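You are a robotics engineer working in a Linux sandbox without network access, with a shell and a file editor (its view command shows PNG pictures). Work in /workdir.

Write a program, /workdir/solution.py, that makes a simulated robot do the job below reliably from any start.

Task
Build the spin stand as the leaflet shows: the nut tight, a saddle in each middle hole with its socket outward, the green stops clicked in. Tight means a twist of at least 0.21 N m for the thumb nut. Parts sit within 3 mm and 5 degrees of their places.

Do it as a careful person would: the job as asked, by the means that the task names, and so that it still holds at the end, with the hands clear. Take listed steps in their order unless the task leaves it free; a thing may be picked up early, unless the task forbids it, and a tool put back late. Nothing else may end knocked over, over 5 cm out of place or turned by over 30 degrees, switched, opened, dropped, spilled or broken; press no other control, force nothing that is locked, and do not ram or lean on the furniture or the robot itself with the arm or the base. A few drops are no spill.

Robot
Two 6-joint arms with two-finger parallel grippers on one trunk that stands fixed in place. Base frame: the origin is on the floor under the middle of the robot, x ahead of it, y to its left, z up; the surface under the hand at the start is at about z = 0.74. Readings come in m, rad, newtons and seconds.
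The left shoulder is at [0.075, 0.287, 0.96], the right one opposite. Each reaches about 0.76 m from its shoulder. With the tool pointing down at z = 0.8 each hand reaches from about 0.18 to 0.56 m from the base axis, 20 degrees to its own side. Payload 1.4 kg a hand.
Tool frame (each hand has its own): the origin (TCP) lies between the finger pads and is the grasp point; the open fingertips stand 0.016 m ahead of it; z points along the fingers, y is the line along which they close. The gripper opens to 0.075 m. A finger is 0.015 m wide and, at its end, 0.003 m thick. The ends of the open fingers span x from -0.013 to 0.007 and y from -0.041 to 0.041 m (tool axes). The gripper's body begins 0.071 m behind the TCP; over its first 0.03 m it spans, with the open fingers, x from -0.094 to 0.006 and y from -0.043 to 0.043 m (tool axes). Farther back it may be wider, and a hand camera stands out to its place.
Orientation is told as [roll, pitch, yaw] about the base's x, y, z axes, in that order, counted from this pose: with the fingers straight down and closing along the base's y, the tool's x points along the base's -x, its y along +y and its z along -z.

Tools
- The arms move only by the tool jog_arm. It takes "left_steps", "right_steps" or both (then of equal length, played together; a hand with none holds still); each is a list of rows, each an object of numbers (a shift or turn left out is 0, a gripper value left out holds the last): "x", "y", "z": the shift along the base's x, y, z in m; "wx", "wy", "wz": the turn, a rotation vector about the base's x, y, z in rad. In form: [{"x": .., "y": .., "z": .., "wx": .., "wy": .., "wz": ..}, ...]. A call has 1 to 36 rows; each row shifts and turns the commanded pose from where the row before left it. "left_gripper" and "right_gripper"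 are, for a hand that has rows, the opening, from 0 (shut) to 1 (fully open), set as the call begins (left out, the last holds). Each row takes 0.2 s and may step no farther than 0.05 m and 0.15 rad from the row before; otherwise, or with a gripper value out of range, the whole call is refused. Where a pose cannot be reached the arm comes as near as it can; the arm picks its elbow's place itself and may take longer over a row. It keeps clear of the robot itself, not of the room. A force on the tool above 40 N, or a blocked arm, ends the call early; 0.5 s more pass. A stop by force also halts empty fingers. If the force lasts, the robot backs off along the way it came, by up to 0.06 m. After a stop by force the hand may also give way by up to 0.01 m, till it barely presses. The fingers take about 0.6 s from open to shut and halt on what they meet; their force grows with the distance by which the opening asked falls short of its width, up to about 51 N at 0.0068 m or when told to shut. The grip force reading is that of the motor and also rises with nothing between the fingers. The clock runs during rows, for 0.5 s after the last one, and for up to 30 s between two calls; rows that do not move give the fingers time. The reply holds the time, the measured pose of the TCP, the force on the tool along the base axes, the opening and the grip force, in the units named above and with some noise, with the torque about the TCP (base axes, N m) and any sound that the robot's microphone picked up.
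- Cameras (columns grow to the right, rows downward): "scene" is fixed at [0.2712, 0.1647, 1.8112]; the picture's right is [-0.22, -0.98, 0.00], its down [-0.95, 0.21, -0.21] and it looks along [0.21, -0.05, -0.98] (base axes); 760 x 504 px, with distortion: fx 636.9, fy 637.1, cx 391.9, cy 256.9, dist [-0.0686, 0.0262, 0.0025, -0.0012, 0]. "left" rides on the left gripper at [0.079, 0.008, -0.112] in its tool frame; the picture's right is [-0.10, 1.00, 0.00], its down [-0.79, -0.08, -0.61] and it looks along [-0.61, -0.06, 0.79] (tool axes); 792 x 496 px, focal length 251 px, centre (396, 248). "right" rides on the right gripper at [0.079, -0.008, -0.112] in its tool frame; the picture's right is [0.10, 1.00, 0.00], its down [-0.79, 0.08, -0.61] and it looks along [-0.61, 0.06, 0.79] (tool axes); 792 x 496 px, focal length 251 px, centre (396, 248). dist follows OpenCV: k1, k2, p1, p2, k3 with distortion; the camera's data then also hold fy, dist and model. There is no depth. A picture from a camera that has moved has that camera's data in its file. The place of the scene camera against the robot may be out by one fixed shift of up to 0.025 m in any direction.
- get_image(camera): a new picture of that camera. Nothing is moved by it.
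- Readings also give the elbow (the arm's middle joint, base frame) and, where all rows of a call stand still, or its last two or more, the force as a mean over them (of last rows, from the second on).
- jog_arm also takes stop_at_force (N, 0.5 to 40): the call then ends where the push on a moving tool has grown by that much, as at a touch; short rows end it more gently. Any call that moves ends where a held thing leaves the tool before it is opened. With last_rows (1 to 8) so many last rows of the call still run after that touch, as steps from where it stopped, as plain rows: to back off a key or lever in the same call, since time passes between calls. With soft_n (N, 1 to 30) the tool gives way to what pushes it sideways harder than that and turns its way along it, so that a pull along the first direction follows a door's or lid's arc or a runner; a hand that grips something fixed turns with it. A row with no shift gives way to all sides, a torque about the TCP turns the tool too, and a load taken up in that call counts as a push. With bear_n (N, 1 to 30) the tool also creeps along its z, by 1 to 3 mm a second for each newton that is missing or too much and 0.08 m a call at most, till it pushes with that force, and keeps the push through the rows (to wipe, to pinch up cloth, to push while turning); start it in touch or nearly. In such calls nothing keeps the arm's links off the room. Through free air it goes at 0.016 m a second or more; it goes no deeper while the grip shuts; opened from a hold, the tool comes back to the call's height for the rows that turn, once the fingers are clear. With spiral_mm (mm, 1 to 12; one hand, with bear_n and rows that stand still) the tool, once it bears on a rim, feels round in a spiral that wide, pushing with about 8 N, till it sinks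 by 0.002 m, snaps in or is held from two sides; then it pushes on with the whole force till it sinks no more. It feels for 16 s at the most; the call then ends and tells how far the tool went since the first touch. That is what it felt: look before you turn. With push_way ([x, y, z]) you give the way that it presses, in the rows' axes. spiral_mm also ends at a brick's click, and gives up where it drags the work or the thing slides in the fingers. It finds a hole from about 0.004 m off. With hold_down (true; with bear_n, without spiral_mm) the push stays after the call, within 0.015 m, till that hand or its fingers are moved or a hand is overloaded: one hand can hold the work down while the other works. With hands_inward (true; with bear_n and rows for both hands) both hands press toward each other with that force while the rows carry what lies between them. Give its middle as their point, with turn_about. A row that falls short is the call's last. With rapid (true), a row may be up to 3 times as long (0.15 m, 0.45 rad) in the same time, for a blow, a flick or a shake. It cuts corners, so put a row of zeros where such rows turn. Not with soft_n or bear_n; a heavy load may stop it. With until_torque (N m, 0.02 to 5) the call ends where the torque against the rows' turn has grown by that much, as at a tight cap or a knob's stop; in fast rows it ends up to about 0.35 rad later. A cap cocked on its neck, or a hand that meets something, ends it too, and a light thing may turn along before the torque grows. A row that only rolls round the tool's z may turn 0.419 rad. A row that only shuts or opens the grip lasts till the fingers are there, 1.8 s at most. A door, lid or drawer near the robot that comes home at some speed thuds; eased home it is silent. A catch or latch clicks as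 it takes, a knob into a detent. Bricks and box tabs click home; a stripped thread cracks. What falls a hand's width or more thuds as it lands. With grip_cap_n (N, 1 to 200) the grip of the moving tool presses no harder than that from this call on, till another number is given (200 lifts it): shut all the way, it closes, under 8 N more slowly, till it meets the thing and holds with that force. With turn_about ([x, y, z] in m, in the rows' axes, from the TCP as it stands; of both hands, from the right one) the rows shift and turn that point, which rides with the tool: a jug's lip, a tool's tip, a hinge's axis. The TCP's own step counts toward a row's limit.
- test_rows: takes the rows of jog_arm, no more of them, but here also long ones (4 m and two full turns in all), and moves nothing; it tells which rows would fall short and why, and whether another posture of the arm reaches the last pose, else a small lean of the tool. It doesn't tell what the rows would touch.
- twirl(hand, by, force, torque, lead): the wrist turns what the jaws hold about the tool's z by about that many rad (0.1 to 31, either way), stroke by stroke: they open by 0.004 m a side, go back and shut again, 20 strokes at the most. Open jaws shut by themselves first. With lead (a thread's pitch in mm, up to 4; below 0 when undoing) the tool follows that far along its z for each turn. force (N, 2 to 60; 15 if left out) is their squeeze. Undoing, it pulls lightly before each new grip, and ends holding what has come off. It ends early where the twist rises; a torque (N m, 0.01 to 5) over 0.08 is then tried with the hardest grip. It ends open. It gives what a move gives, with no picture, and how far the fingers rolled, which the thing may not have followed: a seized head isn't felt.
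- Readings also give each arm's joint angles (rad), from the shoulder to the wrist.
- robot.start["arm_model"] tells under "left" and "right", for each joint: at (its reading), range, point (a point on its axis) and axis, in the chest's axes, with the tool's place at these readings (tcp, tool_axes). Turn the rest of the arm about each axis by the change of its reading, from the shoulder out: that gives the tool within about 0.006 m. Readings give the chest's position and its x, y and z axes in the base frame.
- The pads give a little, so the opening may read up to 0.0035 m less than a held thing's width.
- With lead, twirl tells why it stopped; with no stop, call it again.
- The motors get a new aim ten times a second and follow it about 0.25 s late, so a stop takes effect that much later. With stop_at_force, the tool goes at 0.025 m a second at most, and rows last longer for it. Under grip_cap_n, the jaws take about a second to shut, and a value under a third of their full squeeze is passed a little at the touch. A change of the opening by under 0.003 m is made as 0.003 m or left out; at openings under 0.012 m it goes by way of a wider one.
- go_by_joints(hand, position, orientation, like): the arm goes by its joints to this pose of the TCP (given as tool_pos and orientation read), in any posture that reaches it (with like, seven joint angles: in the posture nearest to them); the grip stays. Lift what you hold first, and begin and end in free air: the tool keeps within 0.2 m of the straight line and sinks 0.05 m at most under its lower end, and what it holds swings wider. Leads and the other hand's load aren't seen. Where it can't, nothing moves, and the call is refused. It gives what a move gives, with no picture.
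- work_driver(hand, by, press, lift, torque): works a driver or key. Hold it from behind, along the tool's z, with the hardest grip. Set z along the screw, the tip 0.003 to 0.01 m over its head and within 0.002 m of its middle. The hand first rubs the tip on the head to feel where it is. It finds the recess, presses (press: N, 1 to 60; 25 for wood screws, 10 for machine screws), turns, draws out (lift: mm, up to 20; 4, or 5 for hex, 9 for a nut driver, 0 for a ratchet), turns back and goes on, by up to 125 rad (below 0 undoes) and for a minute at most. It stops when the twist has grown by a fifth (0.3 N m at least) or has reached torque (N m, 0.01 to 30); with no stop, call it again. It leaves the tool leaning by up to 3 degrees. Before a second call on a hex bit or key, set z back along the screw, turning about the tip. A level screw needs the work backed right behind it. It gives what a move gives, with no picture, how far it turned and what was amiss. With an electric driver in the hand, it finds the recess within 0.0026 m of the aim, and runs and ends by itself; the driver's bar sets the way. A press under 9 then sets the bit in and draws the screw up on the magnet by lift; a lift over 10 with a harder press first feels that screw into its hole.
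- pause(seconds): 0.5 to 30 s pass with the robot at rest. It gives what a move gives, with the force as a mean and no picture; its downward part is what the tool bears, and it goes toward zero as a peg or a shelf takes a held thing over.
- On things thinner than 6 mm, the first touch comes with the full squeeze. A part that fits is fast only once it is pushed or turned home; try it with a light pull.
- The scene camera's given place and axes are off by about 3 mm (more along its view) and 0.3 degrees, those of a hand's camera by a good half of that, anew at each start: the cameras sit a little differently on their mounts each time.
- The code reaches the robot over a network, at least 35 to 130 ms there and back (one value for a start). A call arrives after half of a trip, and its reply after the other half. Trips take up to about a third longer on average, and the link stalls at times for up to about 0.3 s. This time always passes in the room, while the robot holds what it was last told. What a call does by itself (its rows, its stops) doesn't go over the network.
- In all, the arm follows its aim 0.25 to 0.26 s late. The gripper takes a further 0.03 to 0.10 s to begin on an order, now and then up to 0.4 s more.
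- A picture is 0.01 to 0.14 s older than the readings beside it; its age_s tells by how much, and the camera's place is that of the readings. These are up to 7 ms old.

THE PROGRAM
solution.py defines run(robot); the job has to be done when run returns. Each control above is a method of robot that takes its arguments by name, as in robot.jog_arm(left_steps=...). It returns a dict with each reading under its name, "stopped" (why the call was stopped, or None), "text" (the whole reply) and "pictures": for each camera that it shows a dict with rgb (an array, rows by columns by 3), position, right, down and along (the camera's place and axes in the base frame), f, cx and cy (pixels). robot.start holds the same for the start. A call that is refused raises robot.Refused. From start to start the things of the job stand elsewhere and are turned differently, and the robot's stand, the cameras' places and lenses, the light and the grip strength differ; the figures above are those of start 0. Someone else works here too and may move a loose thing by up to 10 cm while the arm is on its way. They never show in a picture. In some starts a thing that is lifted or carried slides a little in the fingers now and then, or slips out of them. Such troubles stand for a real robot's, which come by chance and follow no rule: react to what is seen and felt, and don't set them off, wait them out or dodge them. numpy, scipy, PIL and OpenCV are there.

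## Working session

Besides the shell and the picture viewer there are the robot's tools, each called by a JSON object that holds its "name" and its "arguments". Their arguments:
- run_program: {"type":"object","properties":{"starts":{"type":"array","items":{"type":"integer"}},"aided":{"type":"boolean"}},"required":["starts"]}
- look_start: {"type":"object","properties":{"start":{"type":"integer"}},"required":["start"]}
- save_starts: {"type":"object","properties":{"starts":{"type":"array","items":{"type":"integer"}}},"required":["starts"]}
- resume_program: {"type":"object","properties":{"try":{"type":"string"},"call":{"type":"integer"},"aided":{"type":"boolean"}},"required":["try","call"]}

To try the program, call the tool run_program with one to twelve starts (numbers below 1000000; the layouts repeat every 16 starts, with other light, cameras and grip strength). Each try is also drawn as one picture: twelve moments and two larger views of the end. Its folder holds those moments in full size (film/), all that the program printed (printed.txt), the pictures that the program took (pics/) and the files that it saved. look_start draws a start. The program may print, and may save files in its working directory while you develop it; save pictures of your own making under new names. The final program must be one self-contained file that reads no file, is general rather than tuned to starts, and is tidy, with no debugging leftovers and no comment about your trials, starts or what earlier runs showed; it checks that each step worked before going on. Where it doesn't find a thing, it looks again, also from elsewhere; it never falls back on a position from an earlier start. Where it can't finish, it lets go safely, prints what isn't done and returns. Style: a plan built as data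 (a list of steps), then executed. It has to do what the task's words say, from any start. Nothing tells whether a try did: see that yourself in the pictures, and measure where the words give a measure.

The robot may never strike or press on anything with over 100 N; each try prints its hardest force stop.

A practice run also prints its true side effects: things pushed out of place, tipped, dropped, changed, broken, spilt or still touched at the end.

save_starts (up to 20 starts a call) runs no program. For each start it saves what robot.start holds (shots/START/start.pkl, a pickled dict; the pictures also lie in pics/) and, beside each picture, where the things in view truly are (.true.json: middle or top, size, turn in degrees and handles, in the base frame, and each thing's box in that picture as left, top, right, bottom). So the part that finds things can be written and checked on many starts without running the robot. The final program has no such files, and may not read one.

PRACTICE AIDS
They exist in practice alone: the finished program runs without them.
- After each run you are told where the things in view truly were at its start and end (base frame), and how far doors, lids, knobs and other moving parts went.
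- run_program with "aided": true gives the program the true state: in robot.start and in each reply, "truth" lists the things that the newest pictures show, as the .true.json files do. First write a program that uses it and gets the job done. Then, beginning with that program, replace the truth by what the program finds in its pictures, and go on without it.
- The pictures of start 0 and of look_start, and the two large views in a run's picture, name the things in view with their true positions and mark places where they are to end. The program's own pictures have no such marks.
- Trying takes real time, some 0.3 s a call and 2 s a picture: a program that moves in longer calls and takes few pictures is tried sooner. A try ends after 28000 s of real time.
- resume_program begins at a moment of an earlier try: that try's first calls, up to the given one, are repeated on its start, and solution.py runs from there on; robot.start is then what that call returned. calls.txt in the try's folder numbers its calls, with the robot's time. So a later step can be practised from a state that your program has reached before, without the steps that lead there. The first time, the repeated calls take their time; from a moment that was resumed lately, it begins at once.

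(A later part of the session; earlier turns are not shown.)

```bash
cd /workdir; cat src/e_shapes.py src/f_parts.py src/f_seats.py
```

```text
# ---------------------------------------------------------------- shapes

# Ranges of (red over green, blue over green, green), as logarithms against the table's tone.
COLOURS = {
    "yellow": [(-0.05, 0.6), (-3.0, -0.7), (-1.8, 1.0)],
    "green": [(-3.0, -0.4), (-1.0, 0.6), (-2.2, 0.7)],
    "red": [(0.25, 3.5), (-0.45, 0.8), (-3.5, 0.3)],
    "blue": [(-3.0, -0.35), (0.33, 1.6), (-2.5, 0.3)],
    "black": [(-0.3, 0.1), (0.0, 0.6), (-3.5, -0.65)],
    "steel": [(-0.25, 0.0), (0.11, 0.5), (-1.0, 1.0)],
    "white": [(-0.25, -0.02), (0.12, 0.5), (-0.1, 1.2)],
    "brass": [(0.05, 0.6), (-1.6, -0.45), (-1.6, 0.7)],
    "wood": [(0.1, 0.5), (-0.9, -0.2), (-1.3, 0.4)],
}


class Solid:
    """A convex piece of one colour: its planes, and its edges with the normals on their two sides."""

    def __init__(self, corners, colour=None):
        self.corners, self.colour = np.asarray(corners, float), colour
        hull = ConvexHull(self.corners)
        self.planes = np.unique(hull.equations.round(7), axis=0)
        normals, edges = hull.equations[:, :3], []
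        for facet, (indices, neighbours) in enumerate(zip(hull.simplices, hull.neighbors)):
            for corner, other in enumerate(neighbours):
                if other > facet and normals[facet] @ normals[other] < 0.99999:
                    edges.append([*self.corners[np.delete(indices, corner)], normals[facet], normals[other]])
        self.edges = np.array(edges)
        self.middle = (self.corners.min(0) + self.corners.max(0)) / 2
        self.radius = length(self.corners - self.middle).max()

    def distance(self, points):
        """A lower bound on the distance of points; below zero inside."""
        return (points @ self.planes[:, :3].T + self.planes[:, 3]).max(-1)

    def blocks(self, eye, points):
        """Whether the piece stands between an eye and points."""
        at_eye = self.planes[:, :3] @ eye + self.planes[:, 3]
        rise = at_eye - (points @ self.planes[:, :3].T + self.planes[:, 3])
        crossing = at_eye / np.where(np.abs(rise) < 1e-12, 1e-12, rise)
        enter = np.where(rise > -1e-12, crossing, 0).max(-1)
        return np.maximum(enter, 0) < np.where(rise < -1e-12, crossing, 1).min(-1, initial=1)


def circle(radius, height, sides=32, middle=(0, 0)):
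    angles = np.arange(sides) * 2 * np.pi / sides
    return np.c_[radius * np.cos(angles) + middle[0], radius * np.sin(angles) + middle[1],
                 np.full(sides, height)] * MM


def lathe(colour, *profile, sides=32):
    """A round piece through (radius, height) pairs in mm."""
    return Solid(np.vstack([circle(radius, height, sides) for radius, height in profile]), colour)


def box(colour, xs, ys, zs):
    return Solid(np.array(list(itertools.product(xs, ys, zs))) * MM, colour)


def hole(colour, radius, height, middle=(0, 0), facing=Z):
    """The rim of a hole in a level face, as edges."""
    rim = circle(radius, height, 24, middle)
    after = np.roll(rim, -1, 0)
    return colour, np.stack([rim, after, np.tile(facing, (24, 1)), unit(rim.mean(0) - (rim + after) / 2)], 1)


def in_pieces(edges):
    """The edges cut into pieces of 6 mm at most."""
    counts = np.ceil(length(edges[:, 1] - edges[:, 0]) / (6 * MM)).astype(int)
    pieces = np.repeat(edges, counts, 0)
    span = (pieces[:, 1] - pieces[:, 0]) / np.repeat(counts, counts)[:, None]
    pieces[:, 0] += span * np.concatenate([np.arange(count) for count in counts])[:, None]
    pieces[:, 1] = pieces[:, 0] + span
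    return pieces


class Shape:
    """Solids and holes. A part's origin is the middle of its underside, with z up."""

    def __init__(self, solids, holes=()):
        self.solids = solids
        groups = [(solid.colour, self.free_edges(solid)) for solid in solids if solid.colour] + list(holes)
        self.edges = np.vstack([edges for _, edges in groups] or [np.zeros((0, 4, 3))])
        self.ranges = np.array([COLOURS[colour] for colour, edges in groups for _ in edges])
        self.corners = np.vstack([solid.corners for solid in solids])
        self.middle = (self.corners.min(0) + self.corners.max(0)) / 2
        self.radius = length(self.corners - self.middle).max()

    def free_edges(self, solid):
        """The edges of a solid, without those where it joins another."""
        edges = in_pieces(solid.edges)
        first, second = edges[:, 2], edges[:, 3]
        cosine = (first * second).sum(-1, keepdims=True)
        free = np.ones(len(edges), bool)
        for face, side in ((first, second), (second, first)):
            probes = edges[:, :2].mean(1) + 0.1 * MM * face - 0.4 * MM * unit(side - cosine * face)
            for other in self.solids:
                free &= (other is solid) | (other.distance(probes) > 0)
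        return edges[free]

    def inside(self, colour):
        """Points well inside the solids of a colour."""
        return np.vstack([0.35 * solid.middle + 0.65 * solid.corners for solid in self.solids if solid.colour == colour])

    def distance(self, frame, points):
        """A lower bound on the distance of points, exact enough within 5 cm."""
        local = carry(inverse(frame), points)
        result = np.maximum(self.corners.min(0) - local, local - self.corners.max(0)).max(-1)
        near = result < 0.05
        if near.any():
            result[near] = np.min([solid.distance(local[near]) for solid in self.solids], 0)
        return result

    def blocks(self, frame, eye, points):
        eye, points = carry(inverse(frame), eye), carry(inverse(frame), points)
        rays, result = unit(points - eye), np.zeros(len(points), bool)
        for solid in self.solids:
            way = solid.middle - eye
            near = ~result & (way @ way - (rays @ way) ** 2 < solid.radius ** 2)
            if near.any():
                result[near] = solid.blocks(eye, points[near])
        return result


# ---------------------------------------------------------------- the gripper (tool frame, mm)

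PAD = np.array([1.0, 0, 9.5]) * MM
FINGER_END = [(7.2, 0, 13.2), (7.2, 2.15, 13.2), (5.7, 0, 14.7), (5.7, 2, 14.7), (-3.3, 0, 14.7), (-3.3, 2, 14.7),
              (-7.7, 0, 12.4), (-7.7, 2, 12.4)]
FINGER_WAIST = [(7.2, 0.7, -13.1), (7.2, 6.9, -13.1), (-29.3, 0.7, -13.1), (-29.3, 3.7, -13.1)]
FINGER_ROOT = [(7.2, 24.35, -55), (7.2, 3, -55), (-42.5, 1.9, -29.4), (-42.5, 5, -29.4), (-64.5, 3, -55),
               (-64.5, 10, -55)]


def gripper_shape(opening):
    """The gripper as its own camera sees it; only the fingers' outer edges are fitted."""
    fingers = [Solid((np.array(piece + FINGER_WAIST) * MM + Y * opening / 2) * (1, side, 1), "black")
               for piece in (FINGER_END, FINGER_ROOT) for side in (-1, 1)]
    wide = opening / 2 / MM + 26
    shape = Shape(fingers + [box(None, (-92, 9), (-wide, wide), (-72, -54)), box(None, (-94, 6), (-46, 46), (-102, -70)),
                             Solid(np.vstack([circle(32, z, 8, (-44, 0)) for z in (-150, -100)]))])
    x, y, z = shape.edges[:, :2].mean(1).T / MM
    keep = (z > -50) & (x > -45) & ~((x > 6) & (z < 8) & (np.abs(y) - opening / 2 / MM < 2.8))
    shape.edges, shape.ranges = shape.edges[keep], shape.ranges[keep]
    return shape


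def gripper_bulk(opening):
    """The gripper with its camera and wrist, as the other hand's obstacle."""
    return Shape(gripper_shape(opening).solids + [box(None, (-20, 104), (-24, 24), (-138, -100)),
                                                  box(None, (-88, 0), (-44, 44), (-250, -140))])


def finger_balls():
    """Balls (x, y, z, radius) that cover a finger, with more to spare away from its end."""
    balls = [(x, y, z, 0) for x, z in ((7, 14.5), (5.5, 16), (1, 16), (-3.3, 16), (-8, 13.5)) for y in (0, 2.8)]
    for z, count in ((9, 4), (4, 5), (-2, 6), (-9, 6), (-17, 6), (-27, 6), (-38, 6), (-50, 6)):
        back = np.interp(z, (-55, 13), (-65, -8))
        radius = np.interp(z, (-55, -13, 13), (9, 4, 1.5))
        for x in np.linspace(7.5 - radius / 2, back + radius / 2, count):
            balls.append((x, radius, z, radius))
            if z < -20 and x > -20:
                balls.append((x, np.interp(z, (-55, -13), (18, 4)), z, radius))
    return np.array(balls)


FINGER_BALLS = finger_balls()
BODY_BALLS = np.array([(x, y, -80, 23) for x in (-78, -54, -30, -5) for y in (-30, -10, 10, 30)]
                      + [(-44, 0, z, 40) for z in (-110, -140, -170)] + [(10, 0, -122, 12), (35, 0, -122, 12),
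                                                                        (60, 0, -122, 12), (86, -6, -121, 21),
                                                                        (86, 6, -121, 21)])
SLIDE_BALLS = np.array([(x, 16, -64, 16) for x in (-82, -62, -42, -22, -2)])


def gripper_balls(opening, chosen=slice(None)):
    """Middles and radii of the balls that cover the gripper, at one or several openings."""
    moving = np.vstack([FINGER_BALLS, SLIDE_BALLS])
    balls = np.vstack([moving, moving * (1, -1, 1, 1), BODY_BALLS]) * MM
    ways = np.repeat([Y / 2, -Y / 2, 0 * Y], [len(moving), len(moving), len(BODY_BALLS)], 0)
    return balls[chosen, :3] + np.multiply.outer(opening, ways[chosen]), balls[chosen, 3]


# ---------------------------------------------------------------- the parts

NO_SLACK = (0.3 * MM, 0.002)


@dataclass(eq=False)
class Kind:
    """A kind of part.

    poses: how it may lie over a point of the table; yaws: the turns that look different;
    twin: a pose of nearly the same outline; slack: its freedom in height and tilt as it lies.
    """
    name: str
    colour: str
    shape: Shape
    count: int = 1
    poses: tuple = (np.eye(4),)
    yaws: tuple = (0.0,)
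    twin: np.ndarray = None
    slack: tuple = NO_SLACK

    @property
    def round(self):
        return len(self.yaws) == 1 and self.twin is None


def washer(colour, radius, top, bore, bottom=0.0, sides=32):
    return Shape([lathe(colour, (radius, bottom), (radius, top), sides=sides)], [hole(colour, bore, top)])


def hub_shape():
    arc = [(27.8 * np.cos(angle), 27.8 * np.sin(angle)) for angle in np.linspace(24.8, 65.2, 5) * DEG]
    lug = np.array([(x, y, z) for x, y in arc + [(11.65, 11.65)] for z in (50, 56.2)]
                   + [(max(x, 13.25), max(y, 13.25), 57.8) for x, y in arc + [(0, 0)]]) * MM
    return Shape([lathe("red", (17.6, 0), (17.6, 44)), lathe("red", (27.8, 44), (27.8, 50)),
                  lathe("steel", (3.9, 50), (3.9, 76), (2.9, 77), sides=16)]
                 + [Solid(lug * (x, y, 1), "red") for x in (-1, 1) for y in (-1, 1)])


def arm_shape(colour, bridge):
    """An arm whose notch leaves a bridge between these heights."""
    return Shape([box(colour, (11.7 * end, 150 * end), (-11, 11), (0, 10)) for end in (-1, 1)]
                 + [box(colour, (-11.7, 11.7), (-11, 11), bridge)],
                 [hole(colour, 4.2, bridge[1])]
                 + [hole(colour, 3.7, 10, (x * end, 0)) for x in (70, 100, 130) for end in (-1, 1)])


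POSTS = tuple(itertools.product((25, 95), (-125, -195)))


def jig_shape():
    """The tray, the rack and the arms' rests, which are screwed down round the base."""
    solids = [box("wood", (5, 115), (-215, -105), (0, 8)), box("wood", (-57, 127), (-280, -244), (0, 12))]
    solids += [Solid(np.vstack([circle(radius, z, 8, post) for z in heights]))
               for post in POSTS for radius, heights in ((12, (8, 18)), (4, (18, 23)))]
    for side in (-1, 1):
        solids.append(box("wood", (162, 178), (59 * side, 277 * side), (0, 4)))
        solids += [box("wood", (150, 190), (y * side - 6, y * side + 6), (0, 12)) for y in (53, 283)]
    return Shape(solids)


def raised(height):
    return pose(Z * height * MM)


def steps_of(degrees, span):
    return tuple(np.arange(0, span, degrees) * DEG)


HALF_TURN = flat_pose((0, 0, 0), np.pi)
ON_TRAY = (raised(18), raised(0))
ON_RESTS = dict(poses=(raised(10), raised(0)), yaws=steps_of(3, 180), slack=(4 * MM, 0.04))
SADDLE_LEG = 9.5

BASE = Kind("base", "blue", Shape([
    lathe("blue", (73.5, 0), (74.66, 2.55), (74.66, 14.5), (73.06, 16.1), (30, 19), sides=64),
    lathe("blue", (30, 19), (20, 28)), lathe("blue", (20, 28), (20, 30)), lathe("steel", (6, 30), (6, 82.5), (4.4, 84.1), sides=20)]))
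JIG = Kind("jig", "wood", jig_shape())
LEAFLET = Kind("leaflet", "white", Shape([
    Solid(np.array([(x + thick, y, z) for x, z in ((0, 3), (160, 266)) for y in (-210, 210) for thick in (0, 2)]) * MM, "white"),
    Solid(np.array([(x, y, z) for x, z in ((3, 0), (3, 3), (210, 0), (163, 262)) for y in (-208, 208)]) * MM)]),
    yaws=tuple(np.arange(-30, 31, 4) * DEG), slack=(1 * MM, 0.01))
RING = Kind("bearing ring", "steel", washer("steel", 17.6, 4.5, 6.4), 2, ON_TRAY)
CAGE = Kind("ball cage", "brass", Shape([lathe("brass", (18.1, 2), (18.1, 4)), lathe(None, (13, 0), (13, 2), sides=8)],
                                        [hole("brass", 6.4, 4)]), 1, ON_TRAY)
DISC = Kind("clamp disc", "white", washer("white", 20, 3.8, 4.2), 1, ON_TRAY)
HUB = Kind("red hub", "red", hub_shape(), twin=flat_pose((0, 0, 0), 45 * DEG))
SILVER_ARM = Kind("silver arm", "steel", arm_shape("steel", (0, 5)), **ON_RESTS)
BLACK_ARM = Kind("black arm", "black", arm_shape("black", (5, 10)), **ON_RESTS)
NUT = Kind("thumb nut", "black", washer("black", 15.5, 12.5, 4.1))
SADDLE = Kind("saddle", "yellow", Shape(
    [box("yellow", (-21.85, 21.85), (-15.9, 15.9), (SADDLE_LEG, 18.7))]
    + [box("yellow", (-21.85, 21.85), (11.7 * side, 15.9 * side), (0, SADDLE_LEG)) for side in (-1, 1)],
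    [hole("yellow", 3.9, 18.7, (13, 0))]), 4, yaws=steps_of(10, 180), twin=HALF_TURN)
PEG = Kind("green stop", "green", Shape([lathe("green", (7.9, 8.2), (7.9, 29.3), sides=20),
                                         lathe("steel", (2.2, 0), (3.55, 1.4), (3.55, 8.2), sides=16)]), 4,
           (pose((-18.75 * MM, 0, 7.9 * MM), turn(Y * np.pi / 2)),), steps_of(15, 180),
           pose((0, 0, 37.5 * MM), turn(Y * np.pi)))
PARTS = (HUB, SILVER_ARM, BLACK_ARM, SADDLE, PEG, DISC, RING, CAGE, NUT)


@dataclass(eq=False)
class Thing:
    kind: Kind
    frame: np.ndarray
    mounted: bool = False
    detours: float = 0.0

    @property
    def place(self):
        return self.frame[:3, 3]

    @property
    def middle(self):
        return carry(self.frame, self.kind.shape.middle)


@dataclass
class Seat:
    """Where a kind belongs: at one of some poses on a carrier. It engages from travel above them."""
    kind: Kind
    carriers: tuple
    poses: np.ndarray
    travel: float
    clicks: bool = False


def any_yaw(x, height, degrees=10):
    return flat_pose(np.array([x, 0, height]) * MM, np.array(steps_of(degrees, 360)))


LOWER_RING_SEAT = Seat(RING, (BASE,), any_yaw(0, 30), 54 * MM)
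CAGE_SEAT = Seat(CAGE, (BASE,), any_yaw(0, 34), 48 * MM)
UPPER_RING_SEAT = Seat(RING, (BASE,), any_yaw(0, 40), 44 * MM)
HUB_SEAT = Seat(HUB, (BASE,), any_yaw(0, 44), 40 * MM)
SILVER_SEAT = Seat(SILVER_ARM, (HUB,), any_yaw(0, 50, 90), 27 * MM)
BLACK_SEAT = Seat(BLACK_ARM, (SILVER_ARM,), any_yaw(0, 0, 90)[1::2], 22 * MM)
DISC_SEAT = Seat(DISC, (HUB,), any_yaw(0, 60), 17 * MM)
NUT_SEAT = Seat(NUT, (HUB,), any_yaw(0, 71.5), 5.5 * MM)
SADDLE_SEAT = Seat(SADDLE, (SILVER_ARM, BLACK_ARM),
                   flat_pose(np.array([[100, 0, 10 - SADDLE_LEG], [-100, 0, 10 - SADDLE_LEG]]) * MM, np.array([0, np.pi])),
                   SADDLE_LEG * MM)
PEG_SEAT = Seat(PEG, (SADDLE,), any_yaw(13, 10.5), 8.2 * MM, clicks=True)
SEATS = (LOWER_RING_SEAT, CAGE_SEAT, UPPER_RING_SEAT, HUB_SEAT, SILVER_SEAT, BLACK_SEAT, DISC_SEAT, NUT_SEAT, SADDLE_SEAT,
         PEG_SEAT)
```

```bash
cd /workdir; cat src/g_fitting.py src/g_search.py; cat dev/stub.py; cat dev/harness.py; cat dev/sh.sh; cat build.py
```

```text
# ---------------------------------------------------------------- fitting a shape to pictures

def likeness(rgb, table_tone, ranges, lenient=False):
    """From 0 to 1: how well colours lie in their ranges. A lenient test allows for deep shade."""
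    red, green, blue = np.moveaxis(np.log(rgb + 6), -1, 0)
    limits, total = (ranges + table_tone[:, None]).astype(np.float32), 0
    hue = 0.07 + 0.12 * np.clip(np.float32(table_tone[2] - 0.4) - green, 0, 1) if lenient else 0.05
    for index, (tone, width) in enumerate(((red - green, hue), (blue - green, hue), (green, 0.5 if lenient else 0.25))):
        total = total + ((tone - np.clip(tone, limits[..., index, 0], limits[..., index, 1])) / width) ** 2
    return np.exp(-0.5 * total)


def hidden_by(shapes, eye, points):
    """Which points one of the (shape, frame) pairs hides from an eye."""
    rays, result = unit(points - eye), np.zeros(len(points), bool)
    for shape, frame in shapes:
        way = carry(frame, shape.middle) - eye
        if (way @ way - (rays @ way) ** 2 < shape.radius ** 2).any():
            result |= shape.blocks(frame, eye, points)
    return result


class Outline:
    """Points on a shape's visible edges in one view, and how edge-like the picture is across them."""
    STEP = 0.5

    def __init__(self, view, shape, frame, others, spacing):
        eye = carry(inverse(frame), view.place)
        start, end, first, second = shape.edges.transpose(1, 0, 2)
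        fronts = [((eye - start) * normal).sum(-1) > 0 for normal in (first, second)]
        rim = fronts[0] != fronts[1]
        usable = rim | (fronts[0] & ((first * second).sum(-1) < 0.85))
        corners = carry(frame, shape.edges[:, :2])
        usable &= view.shows(view.pixels(corners)).any(-1) & ((corners - view.place) @ view.pose[:3, 2] > 0.03).all(-1)
        spans = length(np.diff(view.pixels(corners), axis=1)[:, 0]) * usable
        ends = np.cumsum(spans)
        marks = np.arange(0.5 * spacing, ends[-1], max(spacing, ends[-1] / 500))
        edge = np.searchsorted(ends, marks)
        part = (ends[edge] - marks) / spans[edge]
        along, outward = (end - start)[edge], unit(first + second)[edge]
        local = start[edge] + part[:, None] * along
        across = unit(np.cross(local - eye, along))
        across *= np.sign((across * outward).sum(-1) + 1e-9)[:, None]
        points, lifted = carry(frame, local), carry(frame, local + 0.3 * MM * outward)
        seen = view.shows(view.pixels(points))
        seen[seen] = ~hidden_by([(shape, frame), *others], view.place, lifted[seen])
        self.view, self.edge, self.part, self.local = view, edge[seen], part[seen], local[seen]
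        self.rim, self.ranges = rim[self.edge], shape.ranges[self.edge]
        self.pixels = view.pixels(points[seen])
        tangent = unit(view.pixels(carry(frame, self.local + 1e-4 * unit(along[seen]))) - self.pixels)
        self.normals = tangent[:, ::-1] * (1, -1)
        aside = view.pixels(carry(frame, self.local + 1e-4 * across[seen])) - self.pixels
        self.normals *= np.sign((self.normals * aside).sum(-1))[:, None]

    def __len__(self):
        return len(self.local)

    def offsets(self, frame):
        """How far the points move outward if the shape stands at frame, and the derivatives."""
        points = carry(frame, self.local)
        by_point = np.einsum("ni,nij->nj", self.normals * self.view.focal, projection(self.view.pose, points)[1])
        return (((self.view.pixels(points) - self.pixels) * self.normals).sum(-1),
                by_step(by_point[:, None], points - frame[:3, 3])[:, 0])

    def scan(self, reach):
        """Samples the picture across the points, up to reach pixels either way."""
        self.half = int(reach / self.STEP)
        across = np.arange(-self.half - 5, self.half + 6)[:, None] * self.STEP * self.normals[:, None]
        sideways = (self.normals[:, ::-1] * (1, -1))[:, None]
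        lines = [(self.pixels[:, None] + across + aside * sideways).astype(np.float32) for aside in (-1, 0, 1)]
        colours = sum(cv2.remap(self.view.rgb, line, None, cv2.INTER_LINEAR, borderMode=cv2.BORDER_REPLICATE)
                      .astype(np.float32) for line in lines) / 3
        colours = (colours[:, :-2] + 2 * colours[:, 1:-1] + colours[:, 2:]) / 4
        self.jump = length(colours[:, 5:-3] - colours[:, 3:-5])
        level = length(colours[:, 4:-4]) + 60
        inner = likeness(colours[:, :-8], self.view.table_tone, self.ranges[:, None], True)
        outer = likeness(colours[:, 8:], self.view.table_tone, self.ranges[:, None])
        strength = 1 - np.exp(-(self.jump / level / 0.06) ** 2)
        peaks = (self.jump >= np.roll(self.jump, 1, 1)) & (self.jump > np.roll(self.jump, -1, 1))
        peaks[:, [0, -1]] = False
        self.answer = (peaks * strength * (0.1 + 0.9 * inner) * self.view.shows(lines[1][:, 5:-5])
                       * np.where(self.rim[:, None], 1 - 0.6 * outer, 0.6 * outer)).astype(np.float32)

    def score(self, offsets, width):
        """The summed answers for columns of offsets, with the answers widened."""
        kernel = np.exp(-0.5 * (np.arange(-12, 13) / 4.0) ** 2)
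        wide = self.answer.copy()
        for shift in range(1, int(3 * width / self.STEP) + 1):
            fade = np.interp(shift * self.STEP / width, np.arange(13) / 4.0, kernel[12:])
            wide[:, shift:] = np.maximum(wide[:, shift:], fade * self.answer[:, :-shift])
            wide[:, :-shift] = np.maximum(wide[:, :-shift], fade * self.answer[:, shift:])
        index = np.rint(offsets / self.STEP).astype(int) + self.half
        inside = (index >= 0) & (index <= 2 * self.half)
        return (np.take_along_axis(wide, np.clip(index, 0, 2 * self.half), 1) * inside).sum(0)

    def nearest(self, offsets, width):
        """For each point the likeliest edge near its offset: where it lies and how sure it is."""
        grid = np.arange(-self.half, self.half + 1) * self.STEP
        rated = self.answer / (1 + ((grid - offsets[:, None]) / width) ** 2) ** 2
        rows, best = np.arange(len(self)), np.clip(rated.argmax(1), 1, 2 * self.half - 1)
        before, top, after = (self.jump[rows, best + shift] for shift in (-1, 0, 1))
        fine = np.clip(0.5 * (after - before) / np.maximum(2 * top - before - after, 1e-6), -0.5, 0.5)
        return grid[best] + fine * self.STEP, rated[rows, best]


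@dataclass
class Fit:
    frame: np.ndarray
    quality: float = 0.0
    points: int = 0


def fit_shape(views, shape, frame, doubt, others=()):
    """The pose near frame at which a shape's edges fit the views best; doubt is frame's covariance.

    A seventh unknown lets all outlines swell a little, as blur and contrast make them do.
    """
    values, vectors = np.linalg.eigh(doubt)
    root = np.c_[vectors * np.sqrt(np.maximum(values, 0)), np.zeros(6)]
    state, result = np.zeros(7), Fit(frame)
    draws = np.random.default_rng(0).standard_normal((7, 1200))
    draws[:, 0] = draws[6] = 0
    for scope in (1.0, 0.35, 0.0):
        now = nudged(frame, root @ state)
        outlines = [line for line in (Outline(view, shape, now, others, 2.5) for view in views) if len(line) > 3]
        if not outlines:
            return Fit(frame)
        scores = -1.5 * ((state[:, None] + scope * draws) ** 2).sum(0)
        for line in outlines:
            slope = line.offsets(now)[1] @ root * scope
            swing = np.percentile(length(slope), 80)
            line.scan(np.clip(3 + 2.5 * swing, 4, 40))
            line.width = np.clip(0.25 * swing, 0.8, 3.0)
            scores += line.score(slope @ draws, line.width) if scope else 0
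        state = state + scope * draws[:, scores.argmax()]
        for widen in (2.0, 1.5, 1.0, 1.0):
            normal, pull, support = np.eye(7), -state, 0.0
            for line in outlines:
                offsets, slope = line.offsets(nudged(frame, root @ state))
                slope = slope @ root
                slope[:, 6] = 0.25 * line.rim
                offsets = offsets + slope[:, 6] * state[6]
                found, weight = line.nearest(offsets, widen * line.width * 1.3)
                normal = normal + slope.T @ (slope * weight[:, None]) / line.width ** 2
                pull = pull + slope.T @ (weight * (found - offsets)) / line.width ** 2
                support += np.minimum(weight / np.where(line.rim, 0.6, 0.4), 1).sum()
            state = state + np.linalg.solve(normal, pull)
        count = sum(map(len, outlines))
        result = Fit(nudged(frame, root @ state), support / count, count)
    return result


# ---------------------------------------------------------------- finding things on the table

GOOD_FIT = 0.3
CELL = 2 * MM
CORNER = np.array([0.19, -0.76])
CELLS = (340, 760)


def colour_map(views, colour, height):
    """Seen from above, how much the plane at this height has a colour, over all the views."""
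    grid = np.stack(np.meshgrid(*(np.arange(1.5, count, 4) for count in CELLS), indexing="ij"), -1) * CELL + CORNER
    points = np.concatenate([grid, np.full(grid.shape[:2] + (1,), height)], -1)
    total, weights = np.zeros((2,) + CELLS, np.float32)
    for view in views:
        rays = points - view.place
        sharpness = (-rays[..., 2] * view.focal[0] / length(rays) ** 2 / 1000) ** 2 * (rays @ view.pose[:3, 2] > 0.04)
        pixels = cv2.resize(view.pixels(points).astype(np.float32), CELLS[::-1])
        weight = cv2.resize(sharpness.astype(np.float32), CELLS[::-1]) * cv2.remap(
            (view.hidden == 0).astype(np.uint8), pixels, None, cv2.INTER_NEAREST)
        seen = weight > 0.01
        rgb = cv2.remap(view.rgb, pixels, None, cv2.INTER_LINEAR)[seen].astype(np.float32)
        total[seen] += weight[seen] * likeness(rgb, view.table_tone, np.array(COLOURS[colour]))
        weights += weight
    return total / (weights + 0.03)


def stencil(outlines):
    """Weights that add up what lies within convex outlines and take off what lies round them."""
    half = int(max(np.abs(outline).max() for outline in outlines) / CELL) + 6
    inside = np.zeros((2 * half + 1, 2 * half + 1), np.uint8)
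    for outline in outlines:
        corners = np.rint((outline[:, ::-1] / CELL + half) * 16).astype(np.int32)
        cv2.fillConvexPoly(inside, cv2.convexHull(corners), 1, shift=4)
    near, far = (cv2.dilate(inside, cv2.getStructuringElement(cv2.MORPH_ELLIPSE, (size, size))) for size in (3, 11))
    return (inside / inside.sum() - (far - near) / (far - near).sum()).astype(np.float32)


def likely_frames(views, kind, lying):
    """Poses at which patches of the kind's colour and footprint lie, with their scores."""
    pieces = [carry(lying, solid.corners) for solid in kind.shape.solids if solid.colour == kind.colour]
    height = np.max([piece[:, 2].max() - min(0.3 * np.ptp(piece[:, 2]), 8 * MM) for piece in pieces])
    if kind is LEAFLET:
        pieces, height = [np.minimum(pieces[0], (0.03, 1, 0))], 0
    colours = colour_map(views, kind.colour, TABLE + height)
    best, yaws = np.zeros((2,) + CELLS, np.float32)
    for yaw in kind.yaws:
        weights = stencil([carry(flat_pose((0, 0, 0), yaw), piece)[:, :2] for piece in pieces])
        score = cv2.filter2D(colours, -1, weights, borderType=cv2.BORDER_REPLICATE)
        yaws[score > best], best = yaw, np.maximum(best, score)
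    peaks = np.argwhere((best >= cv2.dilate(best, np.ones((13, 13), np.uint8))) & (best > 0.08))
    return [(best[tuple(peak)], flat_pose(np.r_[peak * CELL + CORNER, TABLE], yaws[tuple(peak)]) @ lying)
            for peak in peaks]


def best_views(views, shape, frame, count=3):
    """The views that show most of a shape, and largest."""
    points = carry(frame, shape.edges[::max(1, len(shape.edges) // 40), 0])

    def worth(view):
        ahead = (points - view.place) @ view.pose[:3, 2] > 0.03
        return (view.shows(view.pixels(points)) * ahead * view.focal[0] / length(points - view.place)).mean()

    return sorted(views, key=worth, reverse=True)[:count]


def lying_doubt(kind, frame, shift, spin, slack=NO_SLACK):
    """The covariance of a thing that may have slid and turned on the table about its middle."""
    return spread((shift, shift, slack[0]), (NO_SLACK[1], slack[1], 0 if kind.round else spin),
                  frame[:3, :3] @ kind.shape.middle, turn(yaw_of(frame) * Z))


def fit_lying(views, kind, frame, others, shift, spin, favour=1.0, slack=NO_SLACK):
    """The fit of a thing that lies near frame, or near the twin of that pose if that is better by favour."""
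    starts = [frame] + ([frame @ kind.twin] if kind.twin is not None else [])
    fits = [fit_shape(views, kind.shape, start, lying_doubt(kind, start, shift, spin, slack), others) for start in starts]
    return fits[-1] if fits[-1].quality > favour * fits[0].quality else fits[0]


def overlap(kind, frame, others):
    """Whether a thing at frame would lie inside one of the others, or just under it."""
    points = carry(frame, kind.shape.inside(kind.colour)) + np.multiply.outer((0, 6 * MM, 12 * MM), Z)[:, None]
    return any((shape.distance(where, points) < 0).any(0).mean() > 0.3 for shape, where in others)


def find_jig(views, base):
    """The jig, which stands round the base, turned to where the wood is."""
    frames = flat_pose(base[:3, 3], np.array(steps_of(2, 360)))
    cells = (carry(frames, JIG.shape.inside("wood"))[..., :2] - CORNER) / CELL
    wood = cv2.remap(colour_map(views, "wood", TABLE + 8 * MM), cells[..., ::-1].astype(np.float32), None, cv2.INTER_LINEAR)
    frame = frames[wood.sum(-1).argmax()]
    return fit_shape(best_views(views, JIG.shape, frame, 4), JIG.shape, frame, spread((MM, MM, 0.2 * MM), (0, 0, 0.03)))


def search(views, kind, count, others, hints=()):
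    """Up to count things of a kind that aren't among the others, which are (shape, frame) pairs.

    hints are poses to be tried besides those that the colours suggest.
    """
    guesses = [guess for lying in kind.poses for guess in likely_frames(views, kind, lying) if not overlap(kind, guess[1], others)]
    guesses = sorted(guesses, key=lambda guess: -guess[0])[:(count + 2) * len(kind.poses)]
    guesses = [guess for guess in guesses if guess[0] > 0.3 * guesses[0][0]]
    fits = []
    for score, frame in guesses + [(None, frame) for frame in hints if not overlap(kind, frame, others)]:
        chosen, favour = best_views(views, kind.shape, frame, 4), 1.0 if score else 1.15
        spin = 0.2 if len(kind.yaws) == 1 else kind.yaws[1] - kind.yaws[0]
        slack = kind.slack if kind is LEAFLET or frame[2, 3] > TABLE + 2 * MM else NO_SLACK
        fit = fit_lying(chosen, kind, frame, others, 25 * MM if kind is LEAFLET else 3 * MM, spin, favour, slack)
        fit = fit_lying(chosen, kind, fit.frame, others, 1.5 * MM, spin / 2, favour, np.divide(slack, 2))
        fits.append((fit.quality * favour * min(score or 1, 0.5) ** 0.3 * (1.05 if slack is NO_SLACK else 1), fit))
    found = []
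    for _, fit in sorted(fits, key=lambda pair: -pair[0]):
        taken = others + [(kind.shape, old.frame) for old in found]
        if fit.quality > GOOD_FIT and len(found) < count and not overlap(kind, fit.frame, taken):
            found.append(fit)
    return found


import sys; sys.path.insert(0,'/workdir/dev')
from harness import *
def run(robot):
    drive(begin(robot),troubles=4)
"""Development only: runs lib with tracing, checkpoints and resuming."""
import os,sys; sys.path.insert(0,'/workdir/dev')
from rec import *
import lib,traceback,functools,io,json
from lib import *
np.set_printoptions(precision=1,suppress=True,linewidth=200,floatmode='fixed')
KINDS={k.name:k for k in (BASE,JIG,LEAFLET)+PARTS}
class P(pickle.Pickler):
    def persistent_id(s,o):
        if isinstance(o,Kind): return ('k',o.name)
        if isinstance(o,Rec): return ('r',)
class U(pickle.Unpickler):
    robot=None
    def persistent_load(s,p): return KINDS[p[1]] if p[0]=='k' else s.robot
def save(B,name):
    for h in B.hands: h.reply=strip(h.reply)
    with open(name,'wb') as f: P(f).dump(B)
def load(name,robot=None):
    u=U(open(name,'rb')); u.robot=robot; return u.load()
G={'depth':0,'rec':None,'out':None,'pics':0}
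def say(*a):
    if G['out']: print(f"{G['rec'].n:4d}"+' '*G['depth'],*a,file=G['out'],flush=True)
def describe(T):
    z=T[:3,2]; y=T[:3,1]; yaw=np.arctan2(-y[0],y[1]); h=np.array([np.cos(yaw),np.sin(yaw),0])
    return f'{(T[:3,3]-TABLE*Z)*1e3} y{yaw/DEG:.0f} l{np.arctan2(z@h,-z[2])/DEG:.0f} r{np.arcsin(y[2])/DEG:.0f}'
def st(s): return f'{s[:3]*1e3}mm {s[3:]/DEG}deg'
def brief(a):
    if isinstance(a,Hand): return a.side
    if isinstance(a,Thing): return f'{a.kind.name}@{((a.place-TABLE*Z)*1e3).round().astype(int)}'
    if isinstance(a,Seat): return a.kind.name
    if isinstance(a,Move): return f'[{a.hand.side} {brief(a.thing)} {describe(a.tool)} open{a.opening*1e3:.0f} turn{a.turn/DEG:.0f} c{a.cost:.1f}]' if a.hand else '[none]'
    if isinstance(a,np.ndarray): return describe(a) if a.shape==(4,4) else st(a) if a.shape==(6,) else str(a*1e3) if a.shape==(3,) else f'arr{a.shape}'
    if isinstance(a,(float,np.floating)): return f'{a:.4g}'
    if isinstance(a,(bool,np.bool_,int,str)): return str(a)
    return '.'
def trace(cls,name,result=True):
    f=getattr(cls,name)
    @functools.wraps(f)
    def g(s,*a,**k):
        say(name,*[brief(x) for x in a]); G['depth']+=1
        try:
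            r=f(s,*a,**k)
            if result and r is not None: say('->',brief(r))
            return r
        except Trouble as e: say('TROUBLE',e); raise
        finally: G['depth']-=1
    setattr(cls,name,g)
def install():
    names={id(k.shape):k.name for k in KINDS.values()}
    f0=lib.fit_shape
    def fit(views,shape,frame,doubt,others=()):
        r=f0(views,shape,frame,doubt,others)
        if len(views)>1 and sys._getframe(2).f_code.co_name=='review_rotor': say(f'  fit review {names[id(shape)]} q{r.quality:.2f} n{r.points} d{st(step_between(frame,r.frame))}')
        if len(views)==1 and hasattr(views[0],'call') and id(shape) in names and not G.get('quiet'):
            who=sys._getframe(1).f_code.co_name
            say(f'  fit {who} {names[id(shape)]} q{r.quality:.2f} n{r.points} d{st(step_between(frame,r.frame))}')
            G['rec'].note(kind=names[id(shape)],call=views[0].call,start=frame,frame=r.frame,quality=r.quality,who=who,doubt=doubt)
        return r
    lib.fit_shape=fit
    l0=Observer.look
    def look(s,hand):
        v=l0(s,hand); v.call=G['rec'].n
        say(f'look {hand.side} hits {v.hits}/{len(v.marks)} sd{np.sqrt(np.trace(v.doubt[:3,:3]))*1e3:.2f} tool {describe(v.tool)} vs model {(v.tool-hand.tool)[:3,3]*1e3}')
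        G['rec'].note(view=v.call,pose=v.pose,tool=v.tool,tone=v.table_tone,opening=hand.opening,held=hand.held if hand.load else None,load=hand.load.kind.name if hand.load else None,
                      things=[(t.kind.name,t.frame,t.mounted) for t in s.world.things if t is not hand.load],side=hand.side)
        return v
    Observer.look=look
    p0=Hand.play
    def play(s,aims,opening=None,**k):
        try: return p0(s,aims,opening,**k)
        finally:
            say(f'  {sys._getframe(2).f_code.co_name}.{sys._getframe(1).f_code.co_name} {s.side[0]} rows{len(aims)} trail{(s.tool-s.aimed)[:3,3]*1e3} F{s.force} Tz{s.reply[s.side+"_torque"][2]:.2f} open{s.opening*1e3:.1f}',
                *[f'{k}={v}' for k,v in s.reply.items() if k in('stopped','heard') and v])
    Hand.play=play
    for cls in (Observer,Builder):
        for n,f in list(vars(cls).items()):
            if callable(f) and not n.startswith('_') and n not in QUIET: trace(cls,n)
    s0=lib.search
    def search(views,kind,count,others,hints=()):
        r=s0(views,kind,count,others,hints); say('search',kind.name,count,*[f'{brief(Thing(kind,f.frame))} q{f.quality:.2f}' for f in r]); return r
    lib.search=search
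QUIET=('fill','fit_mounted','look','in_front','fit_held','refit_held','refit_carrier','refit_lying','park','scene','find_loose_things')
def begin(robot,resume=None):
    rec=Rec(robot); G['rec']=rec; G['out']=open('trace.txt','w'); install()
    if resume: B=load(f'/workdir/runs/{resume[0]}/state_{resume[1]}.pkl',rec); rec.n=B.call
    else: B=Builder(rec)
    return B
def checkpoint(B,name):
    B.call=G['rec'].n; save(B,f'state_{name}.pkl'); say(f'=== state {name} at call {B.call} cpu {time.process_time():.0f}')
class Enough(BaseException): pass
def drive(B,first=0,last=99,troubles=99):
    """The plan with checkpoints; the first round begins at step first."""
    S={'first':first,'n':0}
    m0=Builder.mount
    def mount(s,seat): m0(s,seat); checkpoint(s,f'm{len(s.world.rotor)}')
    Builder.mount=mount
    def wrap_step(i,name,skill):
        def f(b,*a):
            if i<S['first']: return
            S['first']=0
            if i>last: raise Enough
            n=G['rec'].n; say('=== step',i,name)
            try: getattr(b,skill.__name__)(*a)
            except Exception as e:
                if not isinstance(e,Trouble): say('ERROR',traceback.format_exc()[-900:])
                S['n']+=1; checkpoint(b,f't{S["n"]}')
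                if S['n']>=troubles: print('stop at trouble',e); raise Enough
                raise
            if G['rec'].n>n and skill.__name__ in ('survey','make_room','tighten'): checkpoint(b,f'{skill.__name__}{S["n"]}')
        return f
    try: carry_out(B,[(name,wrap_step(i,name,skill),*a) for i,(name,skill,*a) in enumerate(PLAN)])
    except Enough: pass
def guarded(B,f):
    try: f()
    except Exception: say(traceback.format_exc()[-700:] if not isinstance(sys.exc_info()[1],Trouble) else ''); print(traceback.format_exc()[-200:]); checkpoint(B,'error')
#!/bin/bash
# sh.sh RUN FIRST LAST : a compact trace between two call numbers
awk -v a=$2 -v b=$3 '($1+0)>=a && ($1+0)<=b' /workdir/runs/$1/trace.txt | awk '/fit refit_carrier/{c++; if(c%2==1 && $0!~/ base /)next} /fit fit_held/{n++; if(n%2==0 && !full)next} {print}' full=$4 | sed -e 's/  */ /g' -e 's/ vs model.*//' -e 's/look \(left\|right\) hits/lk/' -e 's/fit fit_held/H/' -e 's/fit refit_carrier/C/' -e 's/fit fit_lying/L/' -e 's/\[ /[/g' -e 's/ Tz[-0-9.]*//' -e 's/align.sink_to/sink/' -e 's/glide_to.follow/glide/' | cut -c1-150
"""Joins src/*.py into one module. python3 build.py [final]"""
import glob,sys
def source(): return ''.join(open(f).read() for f in sorted(glob.glob('/workdir/src/[a-z]_*.py'))).rstrip()+'\n'
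if __name__=='__main__':
    open('/workdir/dev/lib.py','w').write(source())
    if sys.argv[1:]==['final']: open('/workdir/solution.py','w').write(source())
```

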